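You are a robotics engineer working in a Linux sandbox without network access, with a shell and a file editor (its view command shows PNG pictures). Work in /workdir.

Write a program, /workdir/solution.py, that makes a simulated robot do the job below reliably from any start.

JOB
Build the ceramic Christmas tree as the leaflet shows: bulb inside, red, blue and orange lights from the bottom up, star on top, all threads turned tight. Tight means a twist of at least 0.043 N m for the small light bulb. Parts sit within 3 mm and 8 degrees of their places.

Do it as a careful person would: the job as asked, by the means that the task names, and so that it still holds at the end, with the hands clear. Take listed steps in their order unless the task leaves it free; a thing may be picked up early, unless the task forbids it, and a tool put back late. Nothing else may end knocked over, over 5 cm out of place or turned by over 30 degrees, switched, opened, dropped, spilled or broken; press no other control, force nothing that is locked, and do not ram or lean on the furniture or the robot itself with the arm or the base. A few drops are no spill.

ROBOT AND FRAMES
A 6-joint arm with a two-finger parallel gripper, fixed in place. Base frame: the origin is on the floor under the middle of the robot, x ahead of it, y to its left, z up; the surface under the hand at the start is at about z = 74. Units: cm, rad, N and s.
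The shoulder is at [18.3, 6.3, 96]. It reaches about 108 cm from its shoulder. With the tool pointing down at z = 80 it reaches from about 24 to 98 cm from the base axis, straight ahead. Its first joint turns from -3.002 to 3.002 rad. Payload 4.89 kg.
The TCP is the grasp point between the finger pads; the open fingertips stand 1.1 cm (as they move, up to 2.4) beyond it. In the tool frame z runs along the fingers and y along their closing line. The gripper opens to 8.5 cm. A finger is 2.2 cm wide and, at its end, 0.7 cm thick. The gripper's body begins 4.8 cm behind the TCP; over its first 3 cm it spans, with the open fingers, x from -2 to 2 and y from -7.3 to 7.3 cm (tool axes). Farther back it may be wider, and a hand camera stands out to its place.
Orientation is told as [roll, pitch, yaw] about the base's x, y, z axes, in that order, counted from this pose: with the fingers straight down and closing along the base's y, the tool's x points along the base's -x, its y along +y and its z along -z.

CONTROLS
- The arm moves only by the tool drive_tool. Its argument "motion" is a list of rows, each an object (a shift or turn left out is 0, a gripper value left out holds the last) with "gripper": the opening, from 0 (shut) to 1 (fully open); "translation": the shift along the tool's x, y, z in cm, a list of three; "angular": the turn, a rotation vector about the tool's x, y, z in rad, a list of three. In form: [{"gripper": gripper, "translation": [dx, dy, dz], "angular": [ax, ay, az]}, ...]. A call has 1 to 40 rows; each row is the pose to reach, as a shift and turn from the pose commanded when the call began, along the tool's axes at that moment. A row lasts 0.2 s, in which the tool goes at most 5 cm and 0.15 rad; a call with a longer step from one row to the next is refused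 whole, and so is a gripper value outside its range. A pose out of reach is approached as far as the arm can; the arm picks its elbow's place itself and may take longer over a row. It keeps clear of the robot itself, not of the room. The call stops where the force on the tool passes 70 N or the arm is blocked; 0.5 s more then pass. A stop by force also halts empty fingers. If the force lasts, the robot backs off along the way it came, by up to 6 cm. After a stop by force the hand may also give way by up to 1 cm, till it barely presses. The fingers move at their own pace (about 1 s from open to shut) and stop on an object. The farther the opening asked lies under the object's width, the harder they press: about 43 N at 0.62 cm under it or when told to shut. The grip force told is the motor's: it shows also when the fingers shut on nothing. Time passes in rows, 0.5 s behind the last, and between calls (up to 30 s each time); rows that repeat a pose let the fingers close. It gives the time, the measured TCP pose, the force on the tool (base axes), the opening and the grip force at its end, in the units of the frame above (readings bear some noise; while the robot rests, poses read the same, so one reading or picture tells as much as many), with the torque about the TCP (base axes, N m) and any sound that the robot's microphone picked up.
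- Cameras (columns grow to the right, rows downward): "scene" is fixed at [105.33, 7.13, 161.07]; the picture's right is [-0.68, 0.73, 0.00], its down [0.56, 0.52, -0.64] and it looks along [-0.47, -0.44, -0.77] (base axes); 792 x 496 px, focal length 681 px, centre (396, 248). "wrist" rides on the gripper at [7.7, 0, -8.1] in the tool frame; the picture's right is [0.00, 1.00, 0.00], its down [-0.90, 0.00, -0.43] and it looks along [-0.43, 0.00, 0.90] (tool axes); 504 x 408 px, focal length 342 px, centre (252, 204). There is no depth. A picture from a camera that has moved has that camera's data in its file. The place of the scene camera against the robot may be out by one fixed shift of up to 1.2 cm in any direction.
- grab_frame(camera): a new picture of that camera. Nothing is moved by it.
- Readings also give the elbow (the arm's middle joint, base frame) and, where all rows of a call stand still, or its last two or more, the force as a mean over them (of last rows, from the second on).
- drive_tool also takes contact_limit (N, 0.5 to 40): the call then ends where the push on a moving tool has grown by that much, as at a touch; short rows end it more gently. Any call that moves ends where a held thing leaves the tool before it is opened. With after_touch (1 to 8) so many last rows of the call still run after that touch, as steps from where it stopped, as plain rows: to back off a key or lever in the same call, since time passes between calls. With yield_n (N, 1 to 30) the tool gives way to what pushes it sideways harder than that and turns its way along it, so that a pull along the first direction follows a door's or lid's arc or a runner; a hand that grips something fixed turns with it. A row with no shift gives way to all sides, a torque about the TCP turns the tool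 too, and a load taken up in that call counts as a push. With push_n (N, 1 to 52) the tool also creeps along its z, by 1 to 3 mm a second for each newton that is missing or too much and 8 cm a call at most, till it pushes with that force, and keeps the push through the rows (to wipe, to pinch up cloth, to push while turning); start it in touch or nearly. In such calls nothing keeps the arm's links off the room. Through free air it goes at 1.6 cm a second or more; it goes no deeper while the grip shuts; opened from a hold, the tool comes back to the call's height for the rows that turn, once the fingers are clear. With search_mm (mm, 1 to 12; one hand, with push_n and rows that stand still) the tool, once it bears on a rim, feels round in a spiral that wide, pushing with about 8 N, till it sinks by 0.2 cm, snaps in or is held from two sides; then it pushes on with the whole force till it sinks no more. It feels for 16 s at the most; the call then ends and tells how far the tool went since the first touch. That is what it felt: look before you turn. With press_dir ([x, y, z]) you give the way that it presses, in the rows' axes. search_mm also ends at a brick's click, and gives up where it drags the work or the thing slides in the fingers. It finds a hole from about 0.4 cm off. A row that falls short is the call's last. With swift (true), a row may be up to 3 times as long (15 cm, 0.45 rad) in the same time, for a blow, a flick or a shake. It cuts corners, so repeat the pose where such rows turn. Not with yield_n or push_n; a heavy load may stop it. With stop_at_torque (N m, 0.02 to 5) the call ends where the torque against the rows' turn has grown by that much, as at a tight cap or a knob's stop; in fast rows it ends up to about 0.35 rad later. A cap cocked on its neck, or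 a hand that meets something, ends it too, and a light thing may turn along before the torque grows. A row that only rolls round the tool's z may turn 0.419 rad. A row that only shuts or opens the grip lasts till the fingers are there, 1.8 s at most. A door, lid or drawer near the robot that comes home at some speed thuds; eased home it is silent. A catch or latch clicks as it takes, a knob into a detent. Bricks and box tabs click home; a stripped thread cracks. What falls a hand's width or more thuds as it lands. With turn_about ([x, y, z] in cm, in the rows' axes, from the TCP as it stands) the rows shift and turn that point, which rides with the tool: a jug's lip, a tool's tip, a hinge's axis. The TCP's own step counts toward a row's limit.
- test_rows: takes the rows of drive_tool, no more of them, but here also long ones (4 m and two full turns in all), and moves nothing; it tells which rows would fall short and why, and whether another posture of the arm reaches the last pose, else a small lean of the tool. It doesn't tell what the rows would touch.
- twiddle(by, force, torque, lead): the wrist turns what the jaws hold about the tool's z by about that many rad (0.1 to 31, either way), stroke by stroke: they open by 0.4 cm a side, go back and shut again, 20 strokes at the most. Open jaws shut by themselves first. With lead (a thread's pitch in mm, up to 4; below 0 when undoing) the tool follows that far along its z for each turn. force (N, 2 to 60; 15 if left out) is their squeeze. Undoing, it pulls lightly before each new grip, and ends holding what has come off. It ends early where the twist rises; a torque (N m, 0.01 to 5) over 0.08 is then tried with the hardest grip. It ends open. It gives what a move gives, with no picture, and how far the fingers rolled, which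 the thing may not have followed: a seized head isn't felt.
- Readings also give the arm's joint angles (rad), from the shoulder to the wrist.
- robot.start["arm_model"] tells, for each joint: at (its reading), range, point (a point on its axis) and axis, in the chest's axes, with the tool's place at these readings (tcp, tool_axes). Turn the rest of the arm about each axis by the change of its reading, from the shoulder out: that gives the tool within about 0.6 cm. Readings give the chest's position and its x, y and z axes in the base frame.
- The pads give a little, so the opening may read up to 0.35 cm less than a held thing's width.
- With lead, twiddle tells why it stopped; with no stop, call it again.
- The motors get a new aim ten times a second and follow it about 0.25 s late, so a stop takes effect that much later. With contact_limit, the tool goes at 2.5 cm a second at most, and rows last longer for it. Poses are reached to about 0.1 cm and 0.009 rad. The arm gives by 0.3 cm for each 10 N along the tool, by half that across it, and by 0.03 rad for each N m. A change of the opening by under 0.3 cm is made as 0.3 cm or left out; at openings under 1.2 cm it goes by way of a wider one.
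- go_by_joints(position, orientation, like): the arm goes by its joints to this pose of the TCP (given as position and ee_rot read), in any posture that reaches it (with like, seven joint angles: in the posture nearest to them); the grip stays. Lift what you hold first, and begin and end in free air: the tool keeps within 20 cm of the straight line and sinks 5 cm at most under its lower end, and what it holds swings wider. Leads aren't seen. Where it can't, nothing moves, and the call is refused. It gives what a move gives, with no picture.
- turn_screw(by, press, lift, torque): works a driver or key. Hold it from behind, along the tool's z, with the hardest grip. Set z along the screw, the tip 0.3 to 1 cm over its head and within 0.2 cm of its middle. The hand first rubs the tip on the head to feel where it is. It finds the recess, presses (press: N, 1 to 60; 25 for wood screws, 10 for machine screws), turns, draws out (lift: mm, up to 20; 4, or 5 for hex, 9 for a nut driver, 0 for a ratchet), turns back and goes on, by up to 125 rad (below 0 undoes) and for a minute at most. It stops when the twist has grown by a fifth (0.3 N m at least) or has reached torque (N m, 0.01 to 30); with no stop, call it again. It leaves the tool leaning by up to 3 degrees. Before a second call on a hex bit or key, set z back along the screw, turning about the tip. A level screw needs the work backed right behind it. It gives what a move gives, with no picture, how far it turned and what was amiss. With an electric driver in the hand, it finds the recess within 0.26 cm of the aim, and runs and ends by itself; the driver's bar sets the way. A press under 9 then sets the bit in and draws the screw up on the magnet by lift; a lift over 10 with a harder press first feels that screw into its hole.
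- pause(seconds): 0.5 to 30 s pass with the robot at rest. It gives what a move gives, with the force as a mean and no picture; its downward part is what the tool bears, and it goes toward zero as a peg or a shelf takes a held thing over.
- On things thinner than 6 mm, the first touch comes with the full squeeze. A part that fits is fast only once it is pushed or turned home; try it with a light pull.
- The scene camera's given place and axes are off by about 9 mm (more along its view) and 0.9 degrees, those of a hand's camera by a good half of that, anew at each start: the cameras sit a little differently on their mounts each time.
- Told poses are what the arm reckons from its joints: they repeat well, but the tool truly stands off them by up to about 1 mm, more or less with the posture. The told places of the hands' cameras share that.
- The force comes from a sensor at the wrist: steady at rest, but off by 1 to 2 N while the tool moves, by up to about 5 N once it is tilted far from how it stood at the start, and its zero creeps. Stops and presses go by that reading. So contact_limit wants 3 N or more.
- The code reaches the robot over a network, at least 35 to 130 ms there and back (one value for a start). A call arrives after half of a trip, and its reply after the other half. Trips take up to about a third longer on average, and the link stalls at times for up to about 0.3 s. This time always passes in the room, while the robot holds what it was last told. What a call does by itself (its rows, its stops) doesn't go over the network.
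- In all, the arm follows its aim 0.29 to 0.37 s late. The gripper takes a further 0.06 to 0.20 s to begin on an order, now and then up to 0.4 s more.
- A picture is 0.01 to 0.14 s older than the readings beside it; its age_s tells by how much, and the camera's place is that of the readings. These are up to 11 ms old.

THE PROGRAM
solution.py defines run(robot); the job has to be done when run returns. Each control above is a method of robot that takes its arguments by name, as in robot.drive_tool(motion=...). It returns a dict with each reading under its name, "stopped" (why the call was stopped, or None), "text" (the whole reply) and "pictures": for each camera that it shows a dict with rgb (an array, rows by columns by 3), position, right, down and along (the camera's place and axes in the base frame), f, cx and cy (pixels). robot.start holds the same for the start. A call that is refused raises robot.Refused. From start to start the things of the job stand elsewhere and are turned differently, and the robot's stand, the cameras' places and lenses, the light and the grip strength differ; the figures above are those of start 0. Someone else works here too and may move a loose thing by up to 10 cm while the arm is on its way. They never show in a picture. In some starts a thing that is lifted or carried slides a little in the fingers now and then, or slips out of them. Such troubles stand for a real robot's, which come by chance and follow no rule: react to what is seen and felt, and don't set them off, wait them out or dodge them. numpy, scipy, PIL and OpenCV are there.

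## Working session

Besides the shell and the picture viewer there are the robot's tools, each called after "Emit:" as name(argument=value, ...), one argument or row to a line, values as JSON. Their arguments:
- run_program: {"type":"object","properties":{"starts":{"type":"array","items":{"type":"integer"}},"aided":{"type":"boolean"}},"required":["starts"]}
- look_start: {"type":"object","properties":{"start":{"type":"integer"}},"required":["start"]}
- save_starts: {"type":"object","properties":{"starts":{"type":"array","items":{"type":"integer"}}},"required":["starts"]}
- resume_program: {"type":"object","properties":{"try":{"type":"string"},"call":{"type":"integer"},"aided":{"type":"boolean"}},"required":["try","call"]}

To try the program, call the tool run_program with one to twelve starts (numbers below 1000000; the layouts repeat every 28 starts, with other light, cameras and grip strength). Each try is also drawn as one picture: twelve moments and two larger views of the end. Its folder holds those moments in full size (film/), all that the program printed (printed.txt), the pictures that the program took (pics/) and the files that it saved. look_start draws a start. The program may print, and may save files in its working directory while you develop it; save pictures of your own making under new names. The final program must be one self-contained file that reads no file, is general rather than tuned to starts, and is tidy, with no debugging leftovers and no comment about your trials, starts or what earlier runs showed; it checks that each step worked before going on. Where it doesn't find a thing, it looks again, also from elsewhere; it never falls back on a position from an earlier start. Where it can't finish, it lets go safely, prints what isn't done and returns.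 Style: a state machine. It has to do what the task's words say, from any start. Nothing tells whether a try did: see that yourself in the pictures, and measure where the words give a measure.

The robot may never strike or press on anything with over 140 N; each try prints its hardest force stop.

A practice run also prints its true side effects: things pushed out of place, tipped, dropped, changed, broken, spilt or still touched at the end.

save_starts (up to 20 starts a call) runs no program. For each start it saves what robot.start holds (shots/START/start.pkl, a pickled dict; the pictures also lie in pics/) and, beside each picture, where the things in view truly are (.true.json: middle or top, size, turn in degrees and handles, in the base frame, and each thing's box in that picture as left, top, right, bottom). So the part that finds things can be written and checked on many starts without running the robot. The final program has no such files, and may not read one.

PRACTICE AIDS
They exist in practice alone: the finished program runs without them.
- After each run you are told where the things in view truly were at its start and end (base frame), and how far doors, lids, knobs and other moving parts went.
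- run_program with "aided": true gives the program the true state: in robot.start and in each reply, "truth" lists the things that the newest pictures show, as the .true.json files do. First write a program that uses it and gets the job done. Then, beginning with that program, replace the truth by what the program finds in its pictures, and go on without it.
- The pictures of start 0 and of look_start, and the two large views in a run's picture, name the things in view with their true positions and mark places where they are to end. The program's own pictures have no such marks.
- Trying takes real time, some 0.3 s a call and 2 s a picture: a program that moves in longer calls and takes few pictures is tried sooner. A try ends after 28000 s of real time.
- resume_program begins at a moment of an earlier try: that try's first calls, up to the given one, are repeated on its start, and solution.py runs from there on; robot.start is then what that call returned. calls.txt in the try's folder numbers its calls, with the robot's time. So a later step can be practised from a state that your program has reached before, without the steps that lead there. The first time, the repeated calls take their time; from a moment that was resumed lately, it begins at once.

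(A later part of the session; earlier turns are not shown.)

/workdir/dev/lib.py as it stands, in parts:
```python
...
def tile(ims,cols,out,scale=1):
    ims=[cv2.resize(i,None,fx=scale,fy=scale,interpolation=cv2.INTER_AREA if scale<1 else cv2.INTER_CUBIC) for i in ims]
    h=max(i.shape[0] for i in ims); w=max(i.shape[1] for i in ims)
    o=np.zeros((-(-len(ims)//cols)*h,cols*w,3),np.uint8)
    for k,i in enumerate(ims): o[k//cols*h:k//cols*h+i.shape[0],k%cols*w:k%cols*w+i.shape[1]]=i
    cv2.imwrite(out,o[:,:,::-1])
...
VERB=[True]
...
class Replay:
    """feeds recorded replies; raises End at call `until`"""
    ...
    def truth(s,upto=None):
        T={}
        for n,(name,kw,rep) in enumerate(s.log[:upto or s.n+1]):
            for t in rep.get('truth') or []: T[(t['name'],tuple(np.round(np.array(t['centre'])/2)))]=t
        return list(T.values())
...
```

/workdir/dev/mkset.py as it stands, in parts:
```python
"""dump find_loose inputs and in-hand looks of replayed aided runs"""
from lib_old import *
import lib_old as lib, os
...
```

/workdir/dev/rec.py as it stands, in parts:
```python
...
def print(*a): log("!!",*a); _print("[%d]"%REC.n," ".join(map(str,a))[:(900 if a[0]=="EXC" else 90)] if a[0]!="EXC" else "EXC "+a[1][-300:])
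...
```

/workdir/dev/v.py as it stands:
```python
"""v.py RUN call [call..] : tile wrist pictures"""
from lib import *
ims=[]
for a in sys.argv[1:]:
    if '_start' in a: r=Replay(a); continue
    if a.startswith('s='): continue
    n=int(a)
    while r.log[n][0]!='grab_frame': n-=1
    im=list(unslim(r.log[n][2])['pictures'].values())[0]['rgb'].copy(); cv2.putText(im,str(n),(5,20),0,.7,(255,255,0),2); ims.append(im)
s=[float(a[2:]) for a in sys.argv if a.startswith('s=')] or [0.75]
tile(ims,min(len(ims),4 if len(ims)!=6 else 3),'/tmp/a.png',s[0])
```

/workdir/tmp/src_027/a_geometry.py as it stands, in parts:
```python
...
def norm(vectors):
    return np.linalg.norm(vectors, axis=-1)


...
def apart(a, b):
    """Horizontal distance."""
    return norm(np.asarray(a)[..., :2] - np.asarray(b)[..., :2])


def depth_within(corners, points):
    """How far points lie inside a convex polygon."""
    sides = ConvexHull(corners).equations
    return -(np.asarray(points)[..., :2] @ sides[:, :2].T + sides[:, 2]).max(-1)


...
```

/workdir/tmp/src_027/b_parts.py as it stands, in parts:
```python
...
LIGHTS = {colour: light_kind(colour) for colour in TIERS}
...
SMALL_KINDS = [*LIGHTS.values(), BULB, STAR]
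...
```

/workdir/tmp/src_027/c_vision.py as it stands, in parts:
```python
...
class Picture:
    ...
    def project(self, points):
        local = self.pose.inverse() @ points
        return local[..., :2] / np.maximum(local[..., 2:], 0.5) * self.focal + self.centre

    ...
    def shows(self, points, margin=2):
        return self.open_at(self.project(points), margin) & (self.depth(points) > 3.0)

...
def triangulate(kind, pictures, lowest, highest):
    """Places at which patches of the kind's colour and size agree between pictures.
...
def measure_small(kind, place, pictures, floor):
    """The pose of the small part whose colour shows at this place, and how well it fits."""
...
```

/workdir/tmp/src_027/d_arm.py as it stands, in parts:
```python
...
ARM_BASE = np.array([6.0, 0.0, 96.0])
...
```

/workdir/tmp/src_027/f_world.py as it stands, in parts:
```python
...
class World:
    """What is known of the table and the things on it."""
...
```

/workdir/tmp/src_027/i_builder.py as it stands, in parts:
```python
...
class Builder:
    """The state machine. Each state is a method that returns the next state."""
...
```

```bash
cd /workdir/dev; cat ../src/c_vision.py
```

```text
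# ---------------------------------------------------------------------------------------------
# Pictures
# ---------------------------------------------------------------------------------------------

TABLE_CHROMA = np.array([0.09, -0.18])      # log(R/G) and log(B/G) of the table top
TABLE_BRIGHTNESS = 145.0
CONTRASTS = {"red": (1.0, -1.25, 0.0), "orange": (1.0, -1.25, 0.0), "blue": (-0.5, -0.55, 1.0),
             "yellow": (0.0, 1.0, -1.4), "brass": (0.3, 0.7, -1.5), "green": (-1.6, 1.5, 0.0),
             "white": (-0.6, 0.0, 1.0), "dark": (-0.2, -0.3, -0.2), "wood": (0.75, 0.0, -1.1)}


def chroma(image):
    logs = np.log(image + 4.0)
    return logs[..., 0] - logs[..., 1], logs[..., 2] - logs[..., 1]


def sample(image, pixels):
    pixels = np.asarray(pixels, np.float32)
    return cv2.remap(image, pixels[..., 0], pixels[..., 1], cv2.INTER_LINEAR,
                     borderMode=cv2.BORDER_REPLICATE)


def paint_hull(canvas, pixels):
    hull = cv2.convexHull(np.round(np.asarray(pixels) * 16).astype(np.int32))
    cv2.fillConvexPoly(canvas, hull, 1, shift=4)


class Camera:
    """What is learnt about a camera: how it sits on its mount, and its colour balance."""

    def __init__(self):
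        self.mount = Pose()
        self.gain = np.ones(3, np.float32)

    def balance(self, pictures):
        """Scale the channels so that the table top gets its usual colour."""
        pixels = np.vstack([cv2.blur(picture.rgb, (5, 5))[::6, ::6].reshape(-1, 3)
                            for picture in pictures]).astype(np.float32)
        colours, middle = np.stack(chroma(pixels), 1), TABLE_CHROMA
        for window in (0.08, 0.06, 0.04, 0.04):
            table = (norm(colours - middle) < window) & (pixels[:, 1] > 60)
            if table.mean() < 0.06:
                return
            middle = np.median(colours[table], 0)
        red, blue = np.exp(TABLE_CHROMA - middle)
        self.gain = np.float32([red, 1.0, blue]) * TABLE_BRIGHTNESS / np.median(pixels[table, 1])
        for picture in pictures:
            picture.forget()


class Picture:
    """A picture with its camera's geometry and the colour masks drawn from it."""

    def __init__(self, data, camera, fingers=()):
        self.rgb, self.camera = data["rgb"], camera
        self.told = Pose(data["position"], np.c_[data["right"], data["down"], data["along"]])
        self.focal = data["f"]
        self.centre = np.array([data["cx"], data["cy"]]) - 0.5
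        self.size = np.array(self.rgb.shape[1::-1])
        hidden = np.zeros(self.rgb.shape[:2], np.uint8)
        for corners in fingers:
            paint_hull(hidden, self.project(corners))
        self.hidden = hidden > 0
        self.forget()

    def forget(self):
        self._masks, self._contrasts = None, {}

    @property
    def pose(self):
        return self.told @ self.camera.mount

    def depth(self, points):
        return (self.pose.inverse() @ points)[..., 2]

    def project(self, points):
        local = self.pose.inverse() @ points
        return local[..., :2] / np.maximum(local[..., 2:], 0.5) * self.focal + self.centre

    def rays(self, pixels):
        flat = (np.asarray(pixels, float) - self.centre) / self.focal
        return unit(np.concatenate([flat, np.ones_like(flat[..., :1])], -1) @ self.pose.R.T)

    def on_plane(self, pixels, z):
        rays, eye = self.rays(pixels), self.pose.p
        return eye + rays * ((z - eye[2]) / np.minimum(rays[..., 2:], -1e-3))

    def lookup(self, image, pixels):
        index = np.clip(np.round(pixels), 0, self.size - 1).astype(int)
        return image[index[..., 1], index[..., 0]]

    def open_at(self, pixels, margin=2):
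        """Which pixels lie in the picture and clear of the fingers."""
        inside = ((pixels >= margin) & (pixels < self.size - margin)).all(-1)
        return inside & ~self.lookup(self.hidden, pixels)

    def shows(self, points, margin=2):
        return self.open_at(self.project(points), margin) & (self.depth(points) > 3.0)

    def balanced(self):
        return cv2.GaussianBlur(self.rgb.astype(np.float32), (0, 0), 0.6) * self.camera.gain

    def mask(self, colour):
        if self._masks is None:
            image = self.balanced()
            (a, b), light = chroma(image), image[..., 1] / TABLE_BRIGHTNESS
            golden = (a > 0.03) & (a < 0.46)
            self._masks = {
                "table": (np.abs(a - 0.09) < 0.07) & (np.abs(b + 0.185) < 0.06) & (light > 0.3),
                "white": (np.abs(a - 0.02) < 0.09) & (b > -0.125) & (b < 0.1) & (light > 0.45),
                "paper": (np.abs(a - 0.04) < 0.09) & (b > -0.17) & (b < 0.05) & (light > 0.45),
                "wood": (a > 0.15) & (a < 0.46) & (b < -0.27) & (b > -0.8),
                "green": (a < -0.13) & (b < -0.06) & (light < 1.1),
                "dark": (light < 0.4) & (np.abs(a) < 0.3) & (np.abs(b) < 0.35),
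                "red": (a > 0.62) & (b > -0.1 - 0.45 * a),
                "orange": (a > 0.43) & (b < -0.1 - 0.7 * a) & (b < -0.55) & (image[..., 0] > 70),
                "blue": (b > 0.3) & (b > a + 0.4) & (image[..., 2] > 30),
                "yellow": golden & (b < -1.05),
                "brass": golden & (b < -0.42),
            }
        return self._masks[colour]

    def contrast(self, colour):
        """An image that is bright on things of this colour and darker around them."""
        if colour not in self._contrasts:
            self._contrasts[colour] = self.balanced() @ np.float32(CONTRASTS[colour])
        return self._contrasts[colour]

    def patches(self, colour):
        """Middles and areas (px^2) of the whole patches of a colour."""
        mask = cv2.morphologyEx(self.mask(colour).astype(np.uint8), cv2.MORPH_CLOSE,
                                np.ones((3, 3), np.uint8))
        _, _, stats, middles = cv2.connectedComponentsWithStats(mask)
        corner, extent, area = stats[:, :2], stats[:, 2:4], stats[:, 4]
        whole = (corner > 0).all(1) & (corner + extent < self.size).all(1) & (area >= 12)
        whole &= self.open_at(np.nan_to_num(middles))
        return middles[whole], area[whole]

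    def dots(self):
        """Middles and diameters (px) of the dark, round spots on a brighter ground."""
        grey = self.balanced()[..., :2].mean(2)
        ground = cv2.morphologyEx(grey, cv2.MORPH_CLOSE,
                                  cv2.getStructuringElement(cv2.MORPH_ELLIPSE, (21, 21)))
        dark = ((grey < 0.55 * ground) & (ground > 55) & ~self.hidden).astype(np.uint8)
        count, labels, stats, _ = cv2.connectedComponentsWithStats(dark, connectivity=4)
        found = []
        for index in range(1, count):
            x, y, width, height, area = stats[index]
            if not (5 <= area <= 330 and area > 0.5 * width * height
                    and 4 <= x < self.size[0] - width - 4 and 4 <= y < self.size[1] - height - 4):
                continue
            window = np.s_[y - 4:y + height + 4, x - 4:x + width + 4]
            spot = (labels[window] == index).astype(np.uint8)
            near = cv2.dilate(spot, np.ones((3, 3), np.uint8))
            rim = grey[window][cv2.dilate(spot, np.ones((5, 5), np.uint8)) > near]
            inner, outer = np.percentile(grey[window][spot > 0], 30), np.percentile(rim, 25)
            if np.percentile(rim, 10) < max(1.5 * inner, 50.0):
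                continue
            moments = cv2.moments(near * np.clip(
                (0.9 * outer - grey[window]) / (0.9 * outer - 1.2 * inner), 0.0, 1.0))
            found.append([x - 4 + moments["m10"] / moments["m00"],
                          y - 4 + moments["m01"] / moments["m00"], max(width, height)])
        found = np.array(found).reshape(-1, 3)
        return found[:, :2], found[:, 2]


# ---------------------------------------------------------------------------------------------
# Fitting shapes to pictures
# ---------------------------------------------------------------------------------------------

def contour(picture, outline, pose):
    """Points along a shape's silhouette: (in its own frame, pixels, outward normals, colour)."""
    hulls = []
    for corners, colour in outline:
        pixels = picture.project(pose @ corners).astype(np.float32)
        order = cv2.convexHull(pixels, returnPoints=False)[:, 0]
        hulls.append((corners[order], pixels[order], colour))
    for corners, pixels, colour in hulls:
        loop = np.r_[np.arange(len(pixels)), 0]
        run = np.r_[0.0, np.cumsum(norm(np.diff(pixels[loop], axis=0)))]
        marks = np.linspace(0.0, run[-1], int(np.clip(run[-1] / 2.5, 10, 70)), endpoint=False)
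        points = np.stack([np.interp(marks, run, column) for column in corners[loop].T], 1)
        seen = picture.project(pose @ points)
        normals = unit(np.roll(seen, -1, 0) - np.roll(seen, 1, 0))[:, ::-1] * [1.0, -1.0]
        normals *= np.sign(np.sum(normals * (seen - seen.mean(0))))
        keep = picture.open_at(seen - 2.5 * normals, 6)
        for _, other, other_colour in hulls:
            if other is not pixels and other_colour == colour:
                keep &= np.array([cv2.pointPolygonTest(other, tuple(map(float, pixel)), False) < 0
                                  for pixel in seen + 1.2 * normals])
        if keep.any():
            yield points[keep], seen[keep], normals[keep], colour


def edge_offsets(picture, pixels, normals, colour, reach):
    """How far along each normal the colour ends; NaN where no edge is seen."""
    steps = np.arange(-reach - 1.0, reach + 1.01, 0.5)
    spots = pixels[:, None] + steps[:, None] * normals[:, None]
    sideways = (normals[:, ::-1] * [1.0, -1.0])[:, None]
    profile = sum(sample(picture.contrast(colour), spots + k * sideways) for k in (-1, 0, 1)) / 3
    drop, steps = profile[:, :-2] - profile[:, 2:], steps[1:-1]
    weighted = drop * np.exp(-0.5 * (steps / reach) ** 2)
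    peaks = (drop[:, 1:-1] >= drop[:, :-2]) & (drop[:, 1:-1] >= drop[:, 2:])
    best = np.argmax(weighted[:, 1:-1] * peaks, 1) + 1
    rows = np.arange(len(pixels))
    before, top, after = drop[rows, best - 1], drop[rows, best], drop[rows, best + 1]
    shift = 0.25 * (before - after) / np.minimum(before - 2 * top + after, -1e-6)
    return np.where((top > 3.5) & peaks[rows, best - 1], steps[best] + shift, np.nan)


def fit_shape(outline, pose, pictures, slack, reach=6.0, frame=None, start=None):
    """Move a shape onto its edges in the pictures.

    `slack` holds how far it may plausibly be from `pose`: three shifts along and three turns
    about the axes of `frame`. Returns the pose and the share of the silhouette that fits.
    """
    frame = Pose(pose.p) if frame is None else frame
    scale = np.r_[slack, 0.4]       # the last unknown is a common bias of the edges, in pixels
    state = np.zeros(7)
    if start is not None:
        state[:3] = (start @ (pose.inverse() @ frame.p) - frame.p) @ frame.R
        state[3:6] = rotation_vector(start.R @ pose.R.T) @ frame.R

    def placed(values):
        return pose.turned(rotation(frame.R @ values[3:6]), frame.p).shifted(frame.R @ values[:3])

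    share = 0.0
    for span in (reach, reach, max(reach / 2, 2.5), max(reach / 2, 2.5), 2.5, 2.5):
        current, rows, gaps, weights = placed(state), [], [], []
        nudged = [placed(state + 1e-3 * np.eye(7)[k]) for k in range(6)]
        for picture in pictures:
            for points, pixels, normals, colour in contour(picture, outline, current):
                slopes = [np.sum((picture.project(other @ points) - pixels) * normals, 1) / 1e-3
                          for other in nudged]
                rows.append(np.c_[np.stack(slopes, 1), np.ones(len(points))])
                gaps.append(edge_offsets(picture, pixels, normals, colour, span) - state[6])
                weights.append(np.full(len(points), 0.6))
        if not rows:
            return current, 0.0
        rows, gaps, weights = np.vstack(rows), np.concatenate(gaps), np.concatenate(weights)
        found, step = np.isfinite(gaps), np.zeros(7)
        for _ in range(4):
            errors = gaps[found] - rows[found] @ step
            weighted = rows[found].T * weights[found] / (1 + (errors / (0.3 * span)) ** 2)
            step = np.linalg.solve(weighted @ rows[found] + np.diag(scale ** -2.0),
                                   weighted @ gaps[found] - state * scale ** -2.0)
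        state += step
        share = np.sum(np.abs(gaps[found] - rows[found] @ step) < 1.2) / max(len(gaps), 12)
    return placed(state), share


def overlap(outline, pose, pictures):
    """Area (cm^2) of a shape that shows its colours, less the area that does not."""
    total = 0.0
    for picture in pictures:
        shapes = [(picture.project(pose @ corners), colour) for corners, colour in outline]
        everything = np.vstack([pixels for pixels, _ in shapes])
        low = np.clip(everything.min(0) - 1, 0, picture.size - 1).astype(int)
        high = np.clip(everything.max(0) + 2, low + 1, picture.size).astype(int)
        window = np.s_[low[1]:high[1], low[0]:high[0]]
        for colour in {colour for _, colour in shapes}:
            canvas = np.zeros(picture.hidden[window].shape, np.uint8)
            for pixels in (pixels for pixels, other in shapes if other == colour):
                paint_hull(canvas, pixels - low)
            inside = picture.mask(colour)[window][(canvas > 0) & ~picture.hidden[window]]
            scale = picture.depth(pose.p) / picture.focal
            total += (1.6 * inside.sum() - 0.6 * inside.size) * scale ** 2
    return total / len(pictures)


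def colour_share(colour, points, pictures):
    return np.mean([picture.lookup(picture.mask(colour), picture.project(points))
                    for picture in pictures])


def shows_colours(outline, pose, pictures):
    """Whether each colour of a shape is seen in the middle of its pieces."""
    for colour in {colour for _, colour in outline}:
        inner = np.array([corners.mean(0) for corners, other in outline if other == colour])
        if colour_share(colour, (pose @ inner)[:, None] + ring(0.12, 0.0, 5), pictures) < 0.3:
            return False
    return True


def crossing(eyes, rays):
    """The point nearest to all these lines of sight."""
    across = np.eye(3) - rays[:, :, None] * rays[:, None, :]
    return np.linalg.solve(across.sum(0), np.einsum("nij,nj->i", across, eyes))


def triangulate(kind, pictures, lowest, highest):
    """Places at which patches of the kind's colour and size agree between pictures.

    Returns (place, pictures that show it), the best supported first.
    """
    sights = [(index, picture.pose.p, picture.rays(middle), area / picture.focal ** 2)
              for index, picture in enumerate(pictures)
              for middle, area in zip(*picture.patches(kind.colour))]
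    if len(sights) < 2:
        return []
    source, eyes, rays, solid = (np.array(column) for column in zip(*sights))
    along = np.array([pictures[index].pose.axis for index in source])

    def misses(place):
        offsets = place - eyes
        area = solid * np.sum(offsets * along, 1) ** 2 * np.sum(rays * along, 1)
        miss = norm(np.cross(offsets, rays)) / (0.3 + 0.06 * kind.area[1])
        return np.where((area > kind.area[0]) & (area < kind.area[1]), miss, np.inf)

    options = []
    for i, j in itertools.combinations(range(len(sights)), 2):
        normal = np.cross(rays[i], rays[j])
        if (source[i] == source[j] or norm(normal) < 0.17
                or abs((eyes[i] - eyes[j]) @ normal) > 1.5 * norm(normal)):
            continue
        place = crossing(eyes[[i, j]], rays[[i, j]])
        miss = misses(place)
        if lowest < place[2] < highest and max(miss[i], miss[j]) < 1.0:
            options.append((np.sum(1.5 - miss[miss < 1.0]), place, np.flatnonzero(miss < 1.0)))
    found, used = [], np.zeros(len(sights), bool)
    for _, place, members in sorted(options, key=lambda option: -option[0]):
        if len(set(source[members[~used[members]]])) >= 2:
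            used[members] = True
            views = [pictures[index] for index in sorted(set(source[members]))]
            found.append((crossing(eyes[members], rays[members]), views))
    return found


def resting_axes(kind):
    """A spread of the ways in which a small part can stand, lean or lie."""
    turns = [rotation(angle * UP) for angle in np.arange(16) * np.pi / 8]
    lying = [turn @ rotation([np.pi / 2, 0.0, 0.0]) for turn in turns]
    if kind is STAR:
        return turns[:8] + lying
    return [np.eye(3)] + lying + [turn @ rotation([0.6, 0.0, 0.0]) for turn in turns[::2]]


def measure_small(kind, place, pictures, floor):
    """The pose of the small part whose colour shows at this place, and how well it fits."""
    pictures = sorted(pictures, key=lambda picture: picture.depth(place))[:3]
    guesses = [Pose(place - kind.spot * R[:, 2], R) for R in resting_axes(kind)]
    guesses = [guess for guess in guesses if (guess @ kind.surface)[:, 2].min() > floor - 0.9]
    guesses.sort(key=lambda guess: -overlap(kind.outline, guess, pictures))
    reach = np.clip(0.5 * pictures[0].focal / pictures[0].depth(place), 3.0, 8.0)
    slack = (0.5, 0.5, 0.5, 0.4, 0.4, 0.4 if kind is STAR else 1e-3)
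    fits = [fit_shape(kind.outline, guess, pictures, slack, reach, Pose(place, guess.R))
            for guess in guesses[:4]]
    fits = [fit for fit in fits if shows_colours(kind.outline, fit[0], pictures)]
    return max(fits, key=lambda fit: fit[1], default=(None, 0.0))


def match_pattern(pattern, poses, sightings, tolerance):
    """Score each pose by how many pattern points have a sighting on them.

    A sighting is (picture, pixels, indices of the pattern points that the pixels may be).
    """
    points = np.array([pose @ pattern for pose in poses])
    scores = np.zeros(len(poses))
    for picture, pixels, indices in sightings:
        if len(pixels):
            gaps = cKDTree(pixels).query(picture.project(points[:, indices]))[0]
            gaps *= picture.depth(points[:, indices]) / picture.focal
            scores += np.clip(1 - (gaps / tolerance) ** 2, 0.0, None).sum(1)
    return scores


def pair_up(points, sightings, tolerance):
    """The (picture, pattern indices, pixels) of the sightings that lie on these points."""
    pairs = []
    for picture, pixels, indices in sightings:
        if len(pixels):
            indices = np.asarray(indices)
            gaps, nearest = cKDTree(pixels).query(picture.project(points[indices]))
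            close = gaps * picture.depth(points[indices]) / picture.focal < tolerance
            if close.any():
                pairs.append((picture, indices[close], pixels[nearest[close]]))
    return pairs


def fit_pattern(pattern, pose, sightings, slack, tolerances=(0.6, 0.3)):
    """Refine a pose on point sightings; returns it with the pairs that were used."""
    def placed(values):
        return Pose(pose.p + values[:3], rotation(values[3:]) @ pose.R)

    def errors(values):
        points = placed(values) @ pattern
        return np.concatenate([(picture.project(points[indices]) - pixels).ravel()
                               for picture, indices, pixels in pairs] + [0.6 * values / slack])

    state, pairs = np.zeros(6), []
    for tolerance in tolerances:
        pairs = pair_up(placed(state) @ pattern, sightings, tolerance)
        state = least_squares(errors, state, loss="soft_l1", f_scale=0.8, x_scale=slack).x
    return placed(state), pairs
```

```bash
cd /workdir/dev; (python h1.py 027_start27 120 582 129 185 524 580 > /tmp/o1.txt 2>&1; cp /tmp/a.png /tmp/a1.png) ; cat /tmp/o1.txt | grep -E "^(129|185|524|580) "; grep -v STATE.decide ../runs/027_start36/log.txt | grep -B6 -A12 '\[269\]' | cut -c1-160 | head -40
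```

```text
129 bulb lean 1.15 before [-0.11  0.02  0.01] after [ 0.09 -0.07 -0.03] tilt 0 12 true 0 h 82.09
185 bulb lean 1.15 before [-0.06  0.05 -0.04] after [ 0.02  0.01 -0.  ] tilt 0 0 true 0 h 82.08
524 blue light lean 0.85 before [-0.04 -0.   -0.03] after [0.04 0.06 0.01] tilt 0 6 true 7 h 78.77
580 blue light lean 0.85 before [0.   0.03 0.01] after [ 0.03 -0.02  0.04] tilt 0 0 true 1 h 78.85
[230] held red light [ 0.   -0.06  0.1 ] turn -0.02 spin -0.00 share 0.80
[232] insert red light lean 0.25 miss [0. 0.] sunk 1.11/1.15 now [ 0.04 -0.  ] tilt 0.00 F [-0.1 -0.9  1.4]
[235] STATE fit_light
[250] held red light [0.   0.04 0.07] turn -0.01 spin 0.00 share 0.72
[252] insert red light lean 0.25 miss [0. 0.] sunk 1.16/1.15 now [ 0.05 -0.04] tilt 0.01 F [ 0.2 -0.9  0.9]
[255] STATE fit_light
[269] held red light [ 0.   -0.03  0.07] turn 0.17 spin -0.00 share 0.86
[269] !! fit_light: the hand does not get at the place for the red light
[269] STATE recover
[269] !! put_away: the hand does not get at the board
[274] set_down red light [ 0.01 -0.04  0.16] tilt 1.52 F [ 0.7 -1.5 -0.5]
[276] STATE survey
[318] STATE fit_light
[331] held red light [ 0.   -0.06  0.05] turn 0.04 spin -0.00 share 0.81
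[335] insert red light lean 0.85 miss [0. 0.] sunk -0.08/0.45 now [-0.01 -0.06] tilt 0.00 F [-0.5 -0.2  2.1]
[338] held red light [ 0.   -0.04  0.04] turn 0.03 spin -0.00 share 0.80
[343] insert red light lean 0.85 miss [0. 0.] sunk -0.06/0.45 now [ 0.02 -0.03] tilt 0.01 F [-0.6 -0.3  1.3]
[346] held red light [ 0.   -0.06  0.04] turn 0.02 spin -0.00 share 0.87
[355] insert red light lean 0.85 miss [0.17 0.  ] sunk -0.09/0.45 now [0.27 0.01] tilt 0.01 F [-0.7 -1.   2. ]
[358] held red light [ 0.   -0.05  0.04] turn 0.02 spin -0.00 share 0.82
[364] insert red light lean 0.85 miss [0.   0.17] sunk 0.59/0.46 now [0.05 0.22] tilt 0.01 F [-1.2 -0.7  1.9]
[367] STATE fit_light
```

View /tmp/a1.png

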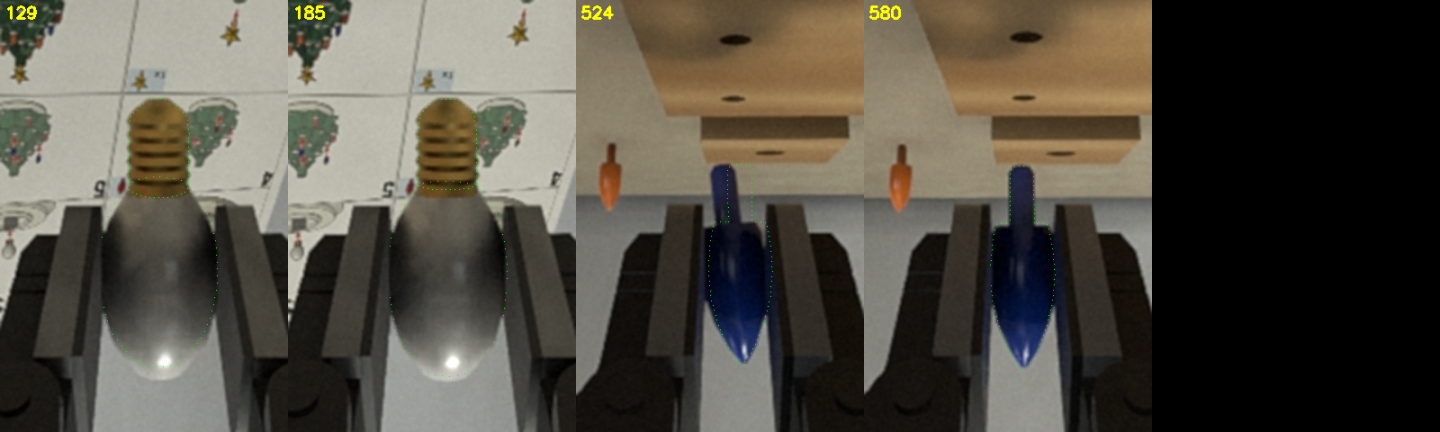

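```bash
cd /workdir/dev; cat tv.py; python tv.py 027_start27 "blue" 345 527 | cut -c1-150 | tail -40; python v.py 027_start27 347 458 460 463 470 510 512 517 s=0.7
```

```text
from lib import *
r=Replay(sys.argv[1]); nm=sys.argv[2]; last=None
for n in range(int(sys.argv[3]),int(sys.argv[4])):
    name,kw,rep=r.log[n]; p=rep.get('position',last); last=p
    T=[t for t in rep.get('truth',[]) if nm in t['name'] and 'holder' not in t['name']]
    t=min(T,key=lambda t:norm(np.array(t['centre'])-p)) if T and p is not None else None
    if name!='grab_frame': print(n,p,rep.get('opening'),rep.get('grip_force'),rep.get('contact_force'),t and (t['centre'],t['tilt']),(rep.get('stopped') or '')[:50],rep.get('sounds',''))
463 [37.66, -51.08, 84.09] 2.27 0.0 [0.1, 0.2, 0.7] ([36.4, -51.7, 76.6], 90)  
465 [37.58, -51.05, 82.68] 2.27 0.2 [0.2, 0.4, 0.6] ([36.4, -51.7, 76.6], 90)  
466 [37.63, -51.01, 78.51] 2.27 0.2 [0.4, 0.1, 1.2] ([32.8, -58.2, 76.6], 90)  
467 [37.63, -51.01, 78.52] 0.77 0.1 [0.6, 0.3, 1.0] ([32.8, -58.2, 76.6], 90)  
468 [37.63, -51.01, 78.52] 2.43 0.1 [0.6, 0.1, 1.1] ([32.8, -58.2, 76.6], 90)  
469 [37.56, -50.96, 109.01] 2.43 0.0 [-1.1, 1.0, 0.0] ([56.0, -52.6, 86.9], 0)  
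471 [25.86, -65.77, 114.2] 2.43 0.0 [-0.5, 1.1, -0.1] ([32.8, -58.2, 76.6], 90)  
472 [25.86, -65.77, 114.2] 8.51 0.2 [-0.4, 1.1, 0.2] ([32.8, -58.2, 76.6], 90)  
474 [49.6, -67.16, 114.48] 8.51 0.1 [-0.9, 0.9, 0.5] ([61.4, -59.6, 86.9], 0)  
476 [34.5, -70.9, 114.75] 8.51 0.0 [-0.9, 1.0, 0.3] ([56.0, -52.6, 86.9], 0)  
478 [56.78, -60.52, 111.82] 8.51 0.1 [-1.5, 0.2, 0.1] ([61.4, -59.6, 86.9], 0)  
480 [68.28, -48.4, 114.81] 8.51 0.1 [-1.5, 0.9, 0.2] ([63.0, -47.2, 86.9], 0)  
482 [27.01, -61.68, 113.21] 8.51 0.1 [-1.0, 0.4, 0.0] ([32.8, -58.2, 76.6], 90)  
484 [68.52, -35.18, 114.76] 8.51 0.0 [-1.5, 0.2, 0.4] ([63.0, -47.2, 86.9], 0)  
486 [33.88, -39.85, 113.06] 8.51 0.0 [-0.7, 0.8, -0.3] ([56.0, -52.6, 86.9], 0)  
488 [80.17, -44.02, 112.42] 8.51 0.1 [-1.6, 0.1, 0.0] ([63.0, -47.2, 86.9], 0)  
490 [20.71, -46.83, 114.52] 8.51 0.1 [0.1, 1.9, -0.4] ([32.8, -58.2, 76.6], 90)  
492 [13.36, -36.29, 111.39] 8.51 0.1 [-0.9, 0.0, 0.0] ([32.8, -58.2, 76.6], 90)  
494 [58.33, -38.62, 112.4] 8.51 0.0 [-0.7, 0.9, 0.4] ([63.0, -47.2, 86.9], 0)  
496 [61.15, -53.4, 107.73] 8.51 0.2 [-0.1, 0.8, 0.1] ([56.0, -52.6, 86.9], 0)  
498 [64.58, -45.23, 107.49] 8.51 0.1 [-1.6, 0.3, 0.1] ([63.0, -47.2, 86.9], 0)  
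500 [59.21, -43.82, 107.81] 8.51 0.1 [-1.3, 0.2, 0.4] ([63.0, -47.2, 86.9], 0)  
502 [57.35, -52.99, 106.48] 8.51 0.0 [-1.6, 0.8, 0.3] ([56.0, -52.6, 86.9], 0)  
504 [63.14, -56.26, 109.14] 8.51 0.0 [-1.2, 1.1, -0.7] ([61.4, -59.6, 86.9], 0)  
506 [65.55, -52.49, 107.37] 8.51 0.0 [-1.3, 0.3, -0.1] ([63.0, -47.2, 86.9], 0)  
507 [66.99, -50.15, 106.22] 8.51 0.1 [-0.6, 0.8, 0.0] ([63.0, -47.2, 86.9], 0)  
509 [32.8, -57.99, 84.97] 8.51 0.1 [0.0, 0.7, 0.1] ([32.8, -58.2, 76.6], 90)  
511 [33.48, -62.85, 82.99] 8.51 0.1 [0.2, 1.9, -0.6] ([32.8, -58.2, 76.6], 90)  
513 [33.48, -62.85, 82.99] 2.27 0.0 [0.4, 1.7, -0.6] ([32.8, -58.2, 76.6], 90)  
514 [33.84, -57.81, 84.24] 2.27 0.0 [0.3, 0.6, -0.3] ([32.8, -58.2, 76.6], 90)  
516 [33.84, -57.85, 82.75] 2.27 0.0 [0.8, 1.1, 0.0] ([32.8, -58.2, 76.6], 90)  
517 [33.82, -57.7, 82.75] 2.27 0.1 [1.2, 0.8, -0.7] ([32.8, -58.2, 76.6], 90)  
518 [33.76, -57.8, 82.77] 2.27 0.0 [1.0, 0.5, -0.2] ([32.8, -58.2, 76.6], 90)  
519 [33.8, -57.71, 82.76] 2.27 0.0 [0.7, 0.4, -0.3] ([32.8, -58.2, 76.6], 90)  
520 [33.8, -57.73, 78.7] 2.27 0.0 [0.8, 0.5, 0.0] ([32.8, -58.2, 76.6], 90)  
521 [33.79, -57.81, 78.74] 1.28 20.7 [1.1, 0.3, -0.2] ([32.7, -58.1, 76.6], 90)  
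522 [33.8, -57.71, 84.17] 1.28 20.6 [0.8, 0.7, -0.3] ([32.7, -58.0, 82.1], 90)  
523 [29.7, -51.18, 81.93] 1.28 20.6 [-1.5, -0.5, 0.0] ([29.7, -53.3, 80.7], 7)  
525 [48.28, -43.69, 81.81] 1.25 20.6 [-1.1, 1.4, 0.3] ([48.7, -42.8, 79.6], 85)  
526 [48.3, -43.68, 77.72] 1.25 21.0 [-0.3, 1.3, -0.1] ([48.8, -42.8, 75.5], 85)  
```

View /tmp/a.png

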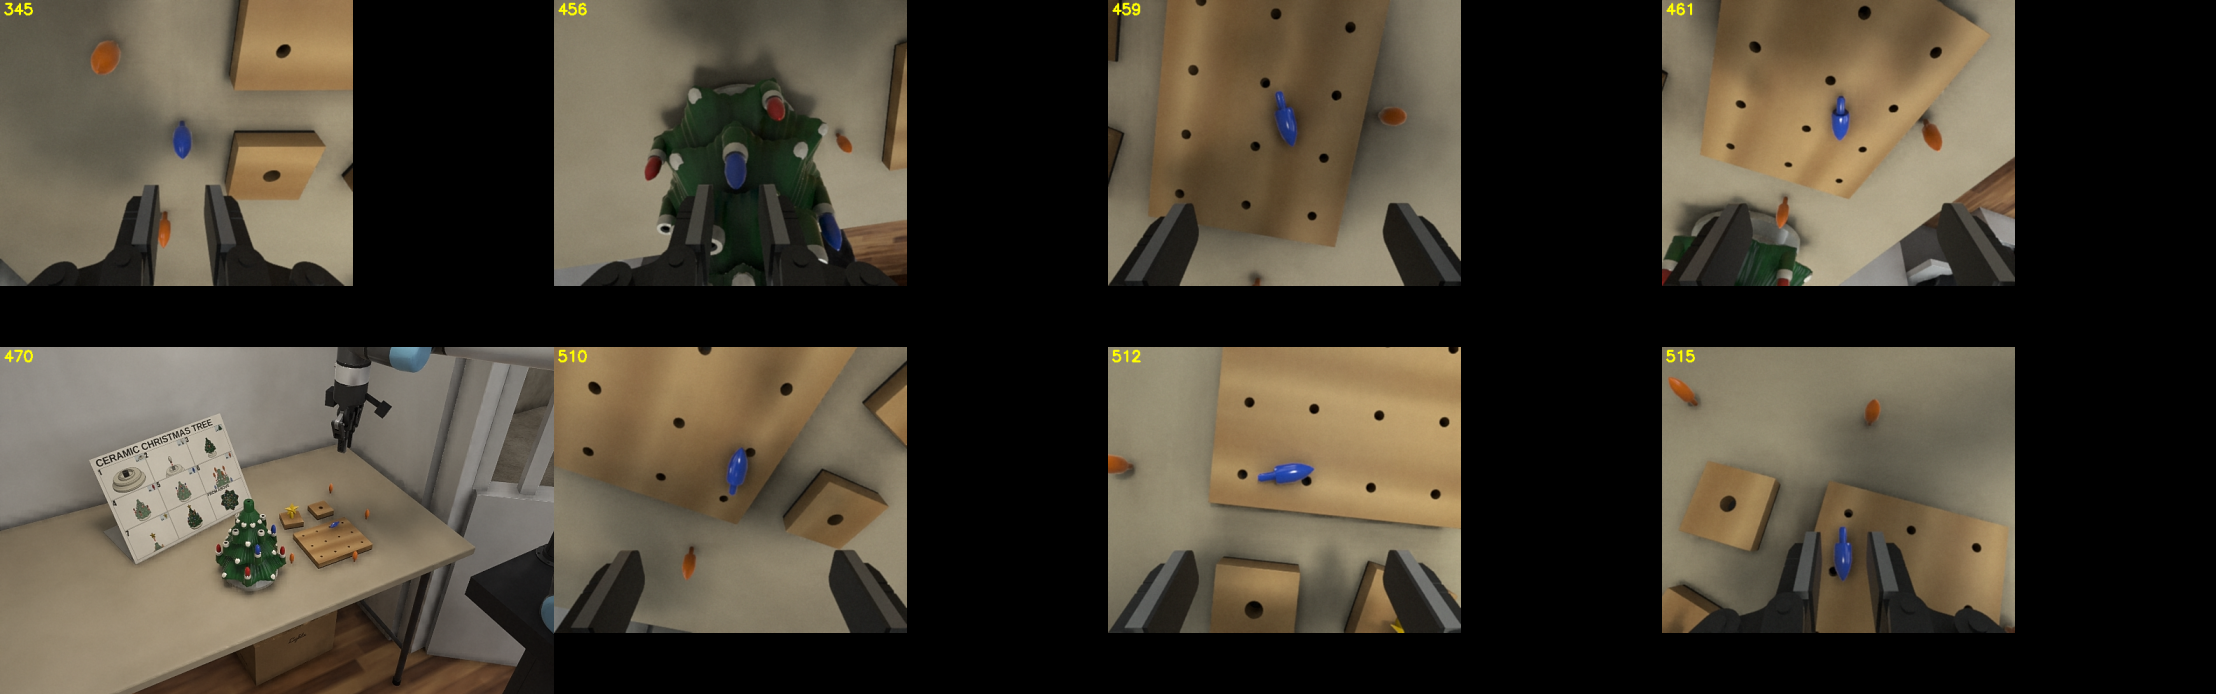

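```bash
cd /workdir/runs; grep -l . */log.txt | wc -l; grep -H -E "left the tool|has left the fingers|did not come along|slides in" */log.txt | cut -c1-140; echo; grep -h '!!' 02[2-7]*/log.txt | sed 's/^\[[0-9]*\] //' | cut -c1-90 | sort | uniq -c | sort -rn; du -sh /workdir/runs; df -h /workdir | tail -1
```

```text
66
019_start0/log.txt:[84] !! move_foot: the arm stopped: stopped in row 8: the held thing left the tool; the commanded pose is now the measure
020_start18/log.txt:[765] !! recover: the arm stopped: stopped in row 7: the held thing left the tool; the commanded pose is now the measure
027_start27/log.txt:[351] !! fit_light: the arm stopped: stopped in row 7: the held thing left the tool; the commanded pose is now the measu
027_start37/log.txt:[184] !! fit_light: the arm stopped: stopped in row 12: the held thing left the tool; the commanded pose is now the meas

     27 !! The tree is built.
     11 !! EXC Traceback (most recent call last):
      4 !! put_away: the tree met something on its way down
      4 !! insert_bulb: the hand does not get at the bulb
      3 !! recover: the tree met something on its way down
      2 !! put_away: the hand does not get at the board
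      2 !! insert_bulb: the hole is not where it was
      2 !! insert_bulb: the fingers did not close on the bulb
      2 !! insert_bulb: the bulb is not where it was
      2 !! fit_light: a red light is not to be seen
      2 !! Not done: bulb screwed tight, tree on its foot, red light (place 1), red light (place 2
      1 !! survey: the foot is not where it was
      1 !! secure_light: the blue light is not where it was
      1 !! place_tree: the tree is not where it was
      1 !! place_tree: the tree does not keep still in the fingers
      1 !! place_tree: the tree does not go into its place
      1 !! place_tree: the hand does not get at the tree
      1 !! make_room: the red light is not where it was
      1 !! insert_bulb: the hand does not get at the place for the bulb
      1 !! insert_bulb: the bulb is not to be seen
      1 !! insert_bulb: no place to look from
      1 !! give_up: the tree met something on its way down
      1 !! fit_light: the hand does not get at the place for the red light
      1 !! fit_light: the hand does not get at the place for the blue light
      1 !! fit_light: the fingers did not close on the blue light
      1 !! fit_light: the arm stopped: stopped in row 7: the held thing left the tool; the command
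      1 !! fit_light: the arm stopped: stopped in row 12: the held thing left the tool; the comman
      1 !! fit_light: no free way to a place to look from
      1 !! Not done: tree on its foot, red light (place 1), red light (place 2), red light (place 
4.9G	/workdir/runs
/dev/vda        252G  6.7G   75G   9% /
```

```bash
cd /workdir/dev; for r in 027_start33 027_start31 027_start30 025_start26; do echo == $r; grep -v -E "STATE (decide|fit_light)|held (red|blue|orange)|insert (red|blue|orange)|twiddle" ../runs/$r/log.txt | cut -c1-130 | head -32; done; python tr.py 027_start3[013]
```

```text
== 027_start33
[0] STATE survey
[46] calibrated 168 median 0.09 doubt 0.018 [0.8  0.26 0.82] 73.98932214732899
[52] site [ 62.25 -51.    73.99] foot [ 64.29 -49.05  73.99]
[52] STATE make_room
[72] STATE make_room
[96] STATE move_foot
[107] set_down foot [0.03 0.02 0.02] tilt 0.00 F [-0.2 -0.3 -4.6]
[116] STATE insert_bulb
[132] held bulb [-0.    0.03 -0.2 ] turn 0.14 spin -0.00 share 0.53
[134] insert bulb lean 0.85 miss [0. 0.] sunk 0.93/0.90 now [-0.   -0.04] tilt 0.00 F [ 0.1 -0.3  3.8]
[143] STATE tighten_bulb
[162] STATE place_tree
[169] !! place_tree: the tree is not where it was
[169] STATE recover
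[169] STATE survey
[205] STATE place_tree
[217] held tree [ 0.04 -0.02 -0.01] tilt 0.002 yaw 0.00 n 4 share 0.80
[220] held tree [ 0.02 -0.    0.02] tilt 0.004 yaw 0.00 n 4 share 0.74
[223] insert tree lean 0.6 miss [0. 0.] sunk 1.13/1.15 now [-0.01 -0.07] tilt 0.00 F [-0.4 -0.7 -0.1]
[235] tree on foot [-0.02 -0.03  3.52] tilt 0.001
[235] !! fit_light: a red light is not to be seen
[235] STATE recover
[235] STATE survey
[323] !! fit_light: no free way to a place to look from
[323] STATE recover
[323] STATE survey
[577] STATE fit_star
[603] held star [-0.    0.04 -0.01] turn -0.00 spin 0.01 share 0.73
[607] insert star lean 0.0 miss [0. 0.] sunk 0.13/1.25 now [-0.07  0.02] tilt 0.00 F [ 1.  -1.3  0.6]
[610] held star [-0.    0.02  0.03] turn -0.01 spin 0.00 share 0.69
[616] insert star lean 0.0 miss [0. 0.] sunk 1.29/1.25 now [ 0.03 -0.1 ] tilt 0.00 F [-0.2 -0.4  1. ]
[619] STATE check
== 027_start31
[0] STATE survey
[43] calibrated 168 median 0.12 doubt 0.029 [ 0.09  0.22 -0.81] 73.9435290369789
[49] site [ 69.25 -44.    73.94] foot [ 67.14 -50.81  73.94]
[49] STATE make_room
[68] STATE move_foot
[79] set_down foot [ 0.01 -0.01 -0.01] tilt 0.00 F [ 0.4  0.2 -5.5]
[88] STATE insert_bulb
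[92] STATE insert_bulb
[106] set_down bulb [-0.04  0.01  0.02] tilt 1.57 F [ 0.2 -0.3  0.5]
[108] STATE insert_bulb
[122] held bulb [-0.    0.02 -0.  ] turn 0.10 spin 0.00 share 0.50
[128] insert bulb lean 0.85 miss [0. 0.] sunk 0.75/0.90 now [ 0.02 -0.02] tilt 0.00 F [ 0.7 -0.6  0.7]
[137] STATE tighten_bulb
[156] STATE place_tree
[160] !! place_tree: the hand does not get at the tree
[160] STATE recover
[160] STATE survey
[197] STATE place_tree
[211] held tree [-0.04  0.04  0.08] tilt 0.003 yaw 0.00 n 6 share 0.72
[214] held tree [ 0.03  0.05 -0.04] tilt 0.006 yaw 0.08 n 4 share 0.74
[217] insert tree lean 0.8 miss [0. 0.] sunk 1.11/1.15 now [ 0.05 -0.12] tilt 0.00 F [ 1.7 -0.1 -2.1]
[229] tree on foot [-0.11 -0.05  3.6 ] tilt 0.003
[477] STATE fit_star
[500] held star [0.   0.01 0.01] turn -0.01 spin 0.03 share 0.61
[502] insert star lean 0.2 miss [0. 0.] sunk 1.25/1.25 now [ 0.05 -0.02] tilt 0.00 F [0.8 0.  0.4]
[505] STATE check
[519] star [ 0.03 -0.02 -0.02] askew 0.012 tilt 0.008
[519] !! The tree is built.
== 027_start30
[0] STATE survey
[47] calibrated 168 median 0.12 doubt 0.019 [-0.43 -0.65  0.52] 73.9608651738144
[53] !! survey: the foot is not where it was
[53] STATE recover
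[53] STATE survey
[91] site [ 62.75 -50.    73.96] foot [ 67.43 -51.97  73.99]
[91] STATE move_foot
[102] set_down foot [-0.04 -0.    0.04] tilt 0.00 F [ 0.2 -1.  -4.1]
[111] STATE insert_bulb
[115] STATE insert_bulb
[128] held bulb [-0.   -0.02 -0.11] turn 0.10 spin -0.00 share 0.56
[130] insert bulb lean 0.85 miss [0. 0.] sunk 0.85/0.90 now [-0.03  0.02] tilt 0.01 F [ 0.7 -0.4  0. ]
[139] STATE tighten_bulb
[158] STATE place_tree
[172] held tree [ 0.15 -0.11 -0.07] tilt 0.001 yaw -0.00 n 4 share 0.73
[175] held tree [ 0.12 -0.15 -0.08] tilt 0.003 yaw 0.00 n 2 share 0.79
[178] insert tree lean 0.8 miss [0. 0.] sunk 1.13/1.15 now [0.06 0.  ] tilt 0.00 F [ 1.4  0.  -2.5]
[190] tree on foot [0.03 0.02 3.6 ] tilt 0.001
[473] STATE fit_star
[497] held star [-0.   -0.03  0.12] turn -0.04 spin -0.04 share 0.65
[499] insert star lean 0.2 miss [0. 0.] sunk 1.24/1.25 now [ 0.05 -0.05] tilt 0.01 F [-0.2 -0.1  1. ]
[502] STATE check
[516] star [ 0.07 -0.03 -0.03] askew 0.011 tilt 0.009
[517] !! The tree is built.
== 025_start26
[0] STATE survey
[53] site [ 71.25 -43.    73.99] foot [ 77.65 -45.67  74.04]
[53] STATE make_room
[72] STATE make_room
[97] STATE move_foot
[109] set_down foot [ 0.02 -0.01  0.06] tilt 0.00 F [-0.3 -0.3 -5.8]
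[118] STATE insert_bulb
[131] held bulb [-0.    0.01  0.01] turn 0.09 share 0.51
[133] insert bulb lean 0.85 miss [0. 0.] sunk 0.81/0.90 now [0.04 0.01] tilt 0.00 F [ 1.1  1.9 -0.7]
[142] STATE tighten_bulb
[160] STATE place_tree
[174] held tree [-0.04 -0.04  0.08] tilt 0.001 share 1.00
[177] insert tree lean 0.95 miss [0. 0.] sunk 1.09/1.15 now [ 0.   -0.03] tilt 0.00 F [ 1.4  0.7 -3.1]
[189] tree on foot [ 0.06 -0.09  3.54] tilt 0.001
[189] !! fit_light: a red light is not to be seen
[189] STATE recover
[189] STATE survey
[476] STATE fit_star
[499] held star [-0.   -0.02 -0.14] turn 0.04 share 0.41
[501] insert star lean 0.2 miss [0. 0.] sunk 1.55/1.25 now [ 0.01 -0.01] tilt 0.00 F [-0.3  0.8  1.5]
[504] STATE check
[516] !! The tree is built.
== 027_start30
   [112] new small light bulb [ 42.2 -28.7  75.1] tilt 90
== 027_start31
   [89] new small light bulb [ 69.1 -66.   75.1] tilt 90
== 027_start33
   [168] new ceramic tree [ 93.8 -47.5  83.9] tilt 0
```

```bash
cd /workdir/dev; cat > r1.py <<'EOF'
from lib import *
run=sys.argv[1]; until=int(sys.argv[2])
old=World.find_loose
def new(s,pictures,kinds=SMALL_KINDS):
    out=old(s,pictures,kinds)
    if len(pictures)>5:
        r=R[0]; T=[t for t in r.truth() if 'peg light' in t['name'] and 'holder' not in t['name']]
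        print('survey at',r.n,len(pictures),'found',len(out))
        for t in T:
            c=np.array(t['centre'])
            if c[2]<80 and not any(norm(o.spot-c)<1.2 for o in out):
                print(' missing',t['name'],c,t['tilt'],'r %.0f'%apart(c,ARM_BASE),'table depth %.1f'%depth_within(s.corners,c))
                ims=[]
                for P in pictures:
                    if P.shows(c):
                        u=P.project(c).astype(int); im=np.pad(P.rgb,((40,40),(40,40),(0,0)))[u[1]:u[1]+80,u[0]:u[0]+80]; ims.append(im)
                col=t['name'].split()[0]
                for place,views in triangulate(LIGHTS[col],pictures,s.table,s.table+7):
                    if norm(place-c)<2: print('  tri',place,len(views),measure_small(LIGHTS[col],place,views,s.table)[1])
                if ims: tile(ims,8,f'/tmp/m_{run}_{r.n}.png',2)
    return out
World.find_loose=new
r=Replay(run,until); R=[r]; b=Builder(r); VERB[0]=False
try: b.run()
except End: pass
EOF
python r1.py 027_start33 206 & SRC=/workdir/tmp/src_025 python - <<'EOF'
import sys,re
sys.argv=['r1.py','025_start26','60']
exec(open('r1.py').read().replace('from lib import','from lib_old import'))
EOF
wait; ls /tmp/m_*
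```

```text
survey at 47 21 found 13
 missing red peg light [ 71.6 -26.8  75.9] 0 r 71 table depth 3.3
survey at 46 21 found 14
place_tree: the tree is not where it was
survey at 199 13 found 12
 missing red peg light [ 59.6 -30.   75.9] 0 r 61 table depth 6.8
  tri [ 59.49 -29.72  76.12] 7 0.6451612903225806
 missing blue peg light [ 53.1 -55.9  75.9] 0 r 73 table depth 32.7
 missing blue peg light [ 53.3 -51.3  75.9] 1 r 70 table depth 28.1
 missing blue peg light [ 53.4 -51.3  77.2] 1 r 70 table depth 28.1
 missing blue peg light [ 34.8 -38.5  78.5] 1 r 48 table depth 15.4
  tri [ 34.71 -38.32  77.09] 6 0.94
 missing blue peg light [ 53.1 -55.9  77.2] 0 r 73 table depth 32.7
 missing blue peg light [ 34.7 -48.6  78.5] 0 r 56 table depth 25.5
  tri [ 34.71 -48.39  77.1 ] 8 0.9107142857142857
/tmp/m_025_start26_47.png
/tmp/m_027_start33_199.png
```

```bash
cd /workdir/dev; sed -i "s/if c\[2\]<80 and not/if c[2]<80 and 'red' in t['name'] and not/" r1.py; python r1.py 027_start33 206; python -c "
import cv2,numpy as np
a=cv2.imread('/tmp/m_025_start26_47.png');b=cv2.imread('/tmp/m_027_start33_199.png');w=max(a.shape[1],b.shape[1])
cv2.imwrite('/tmp/a.png',np.vstack([np.pad(x,((0,0),(0,w-x.shape[1]),(0,0))) for x in (a,b)]))"
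```

```text
survey at 46 21 found 14
place_tree: the tree is not where it was
survey at 199 13 found 12
 missing red peg light [ 59.6 -30.   75.9] 0 r 61 table depth 6.8
  tri [ 59.49 -29.72  76.12] 7 0.6451612903225806
```

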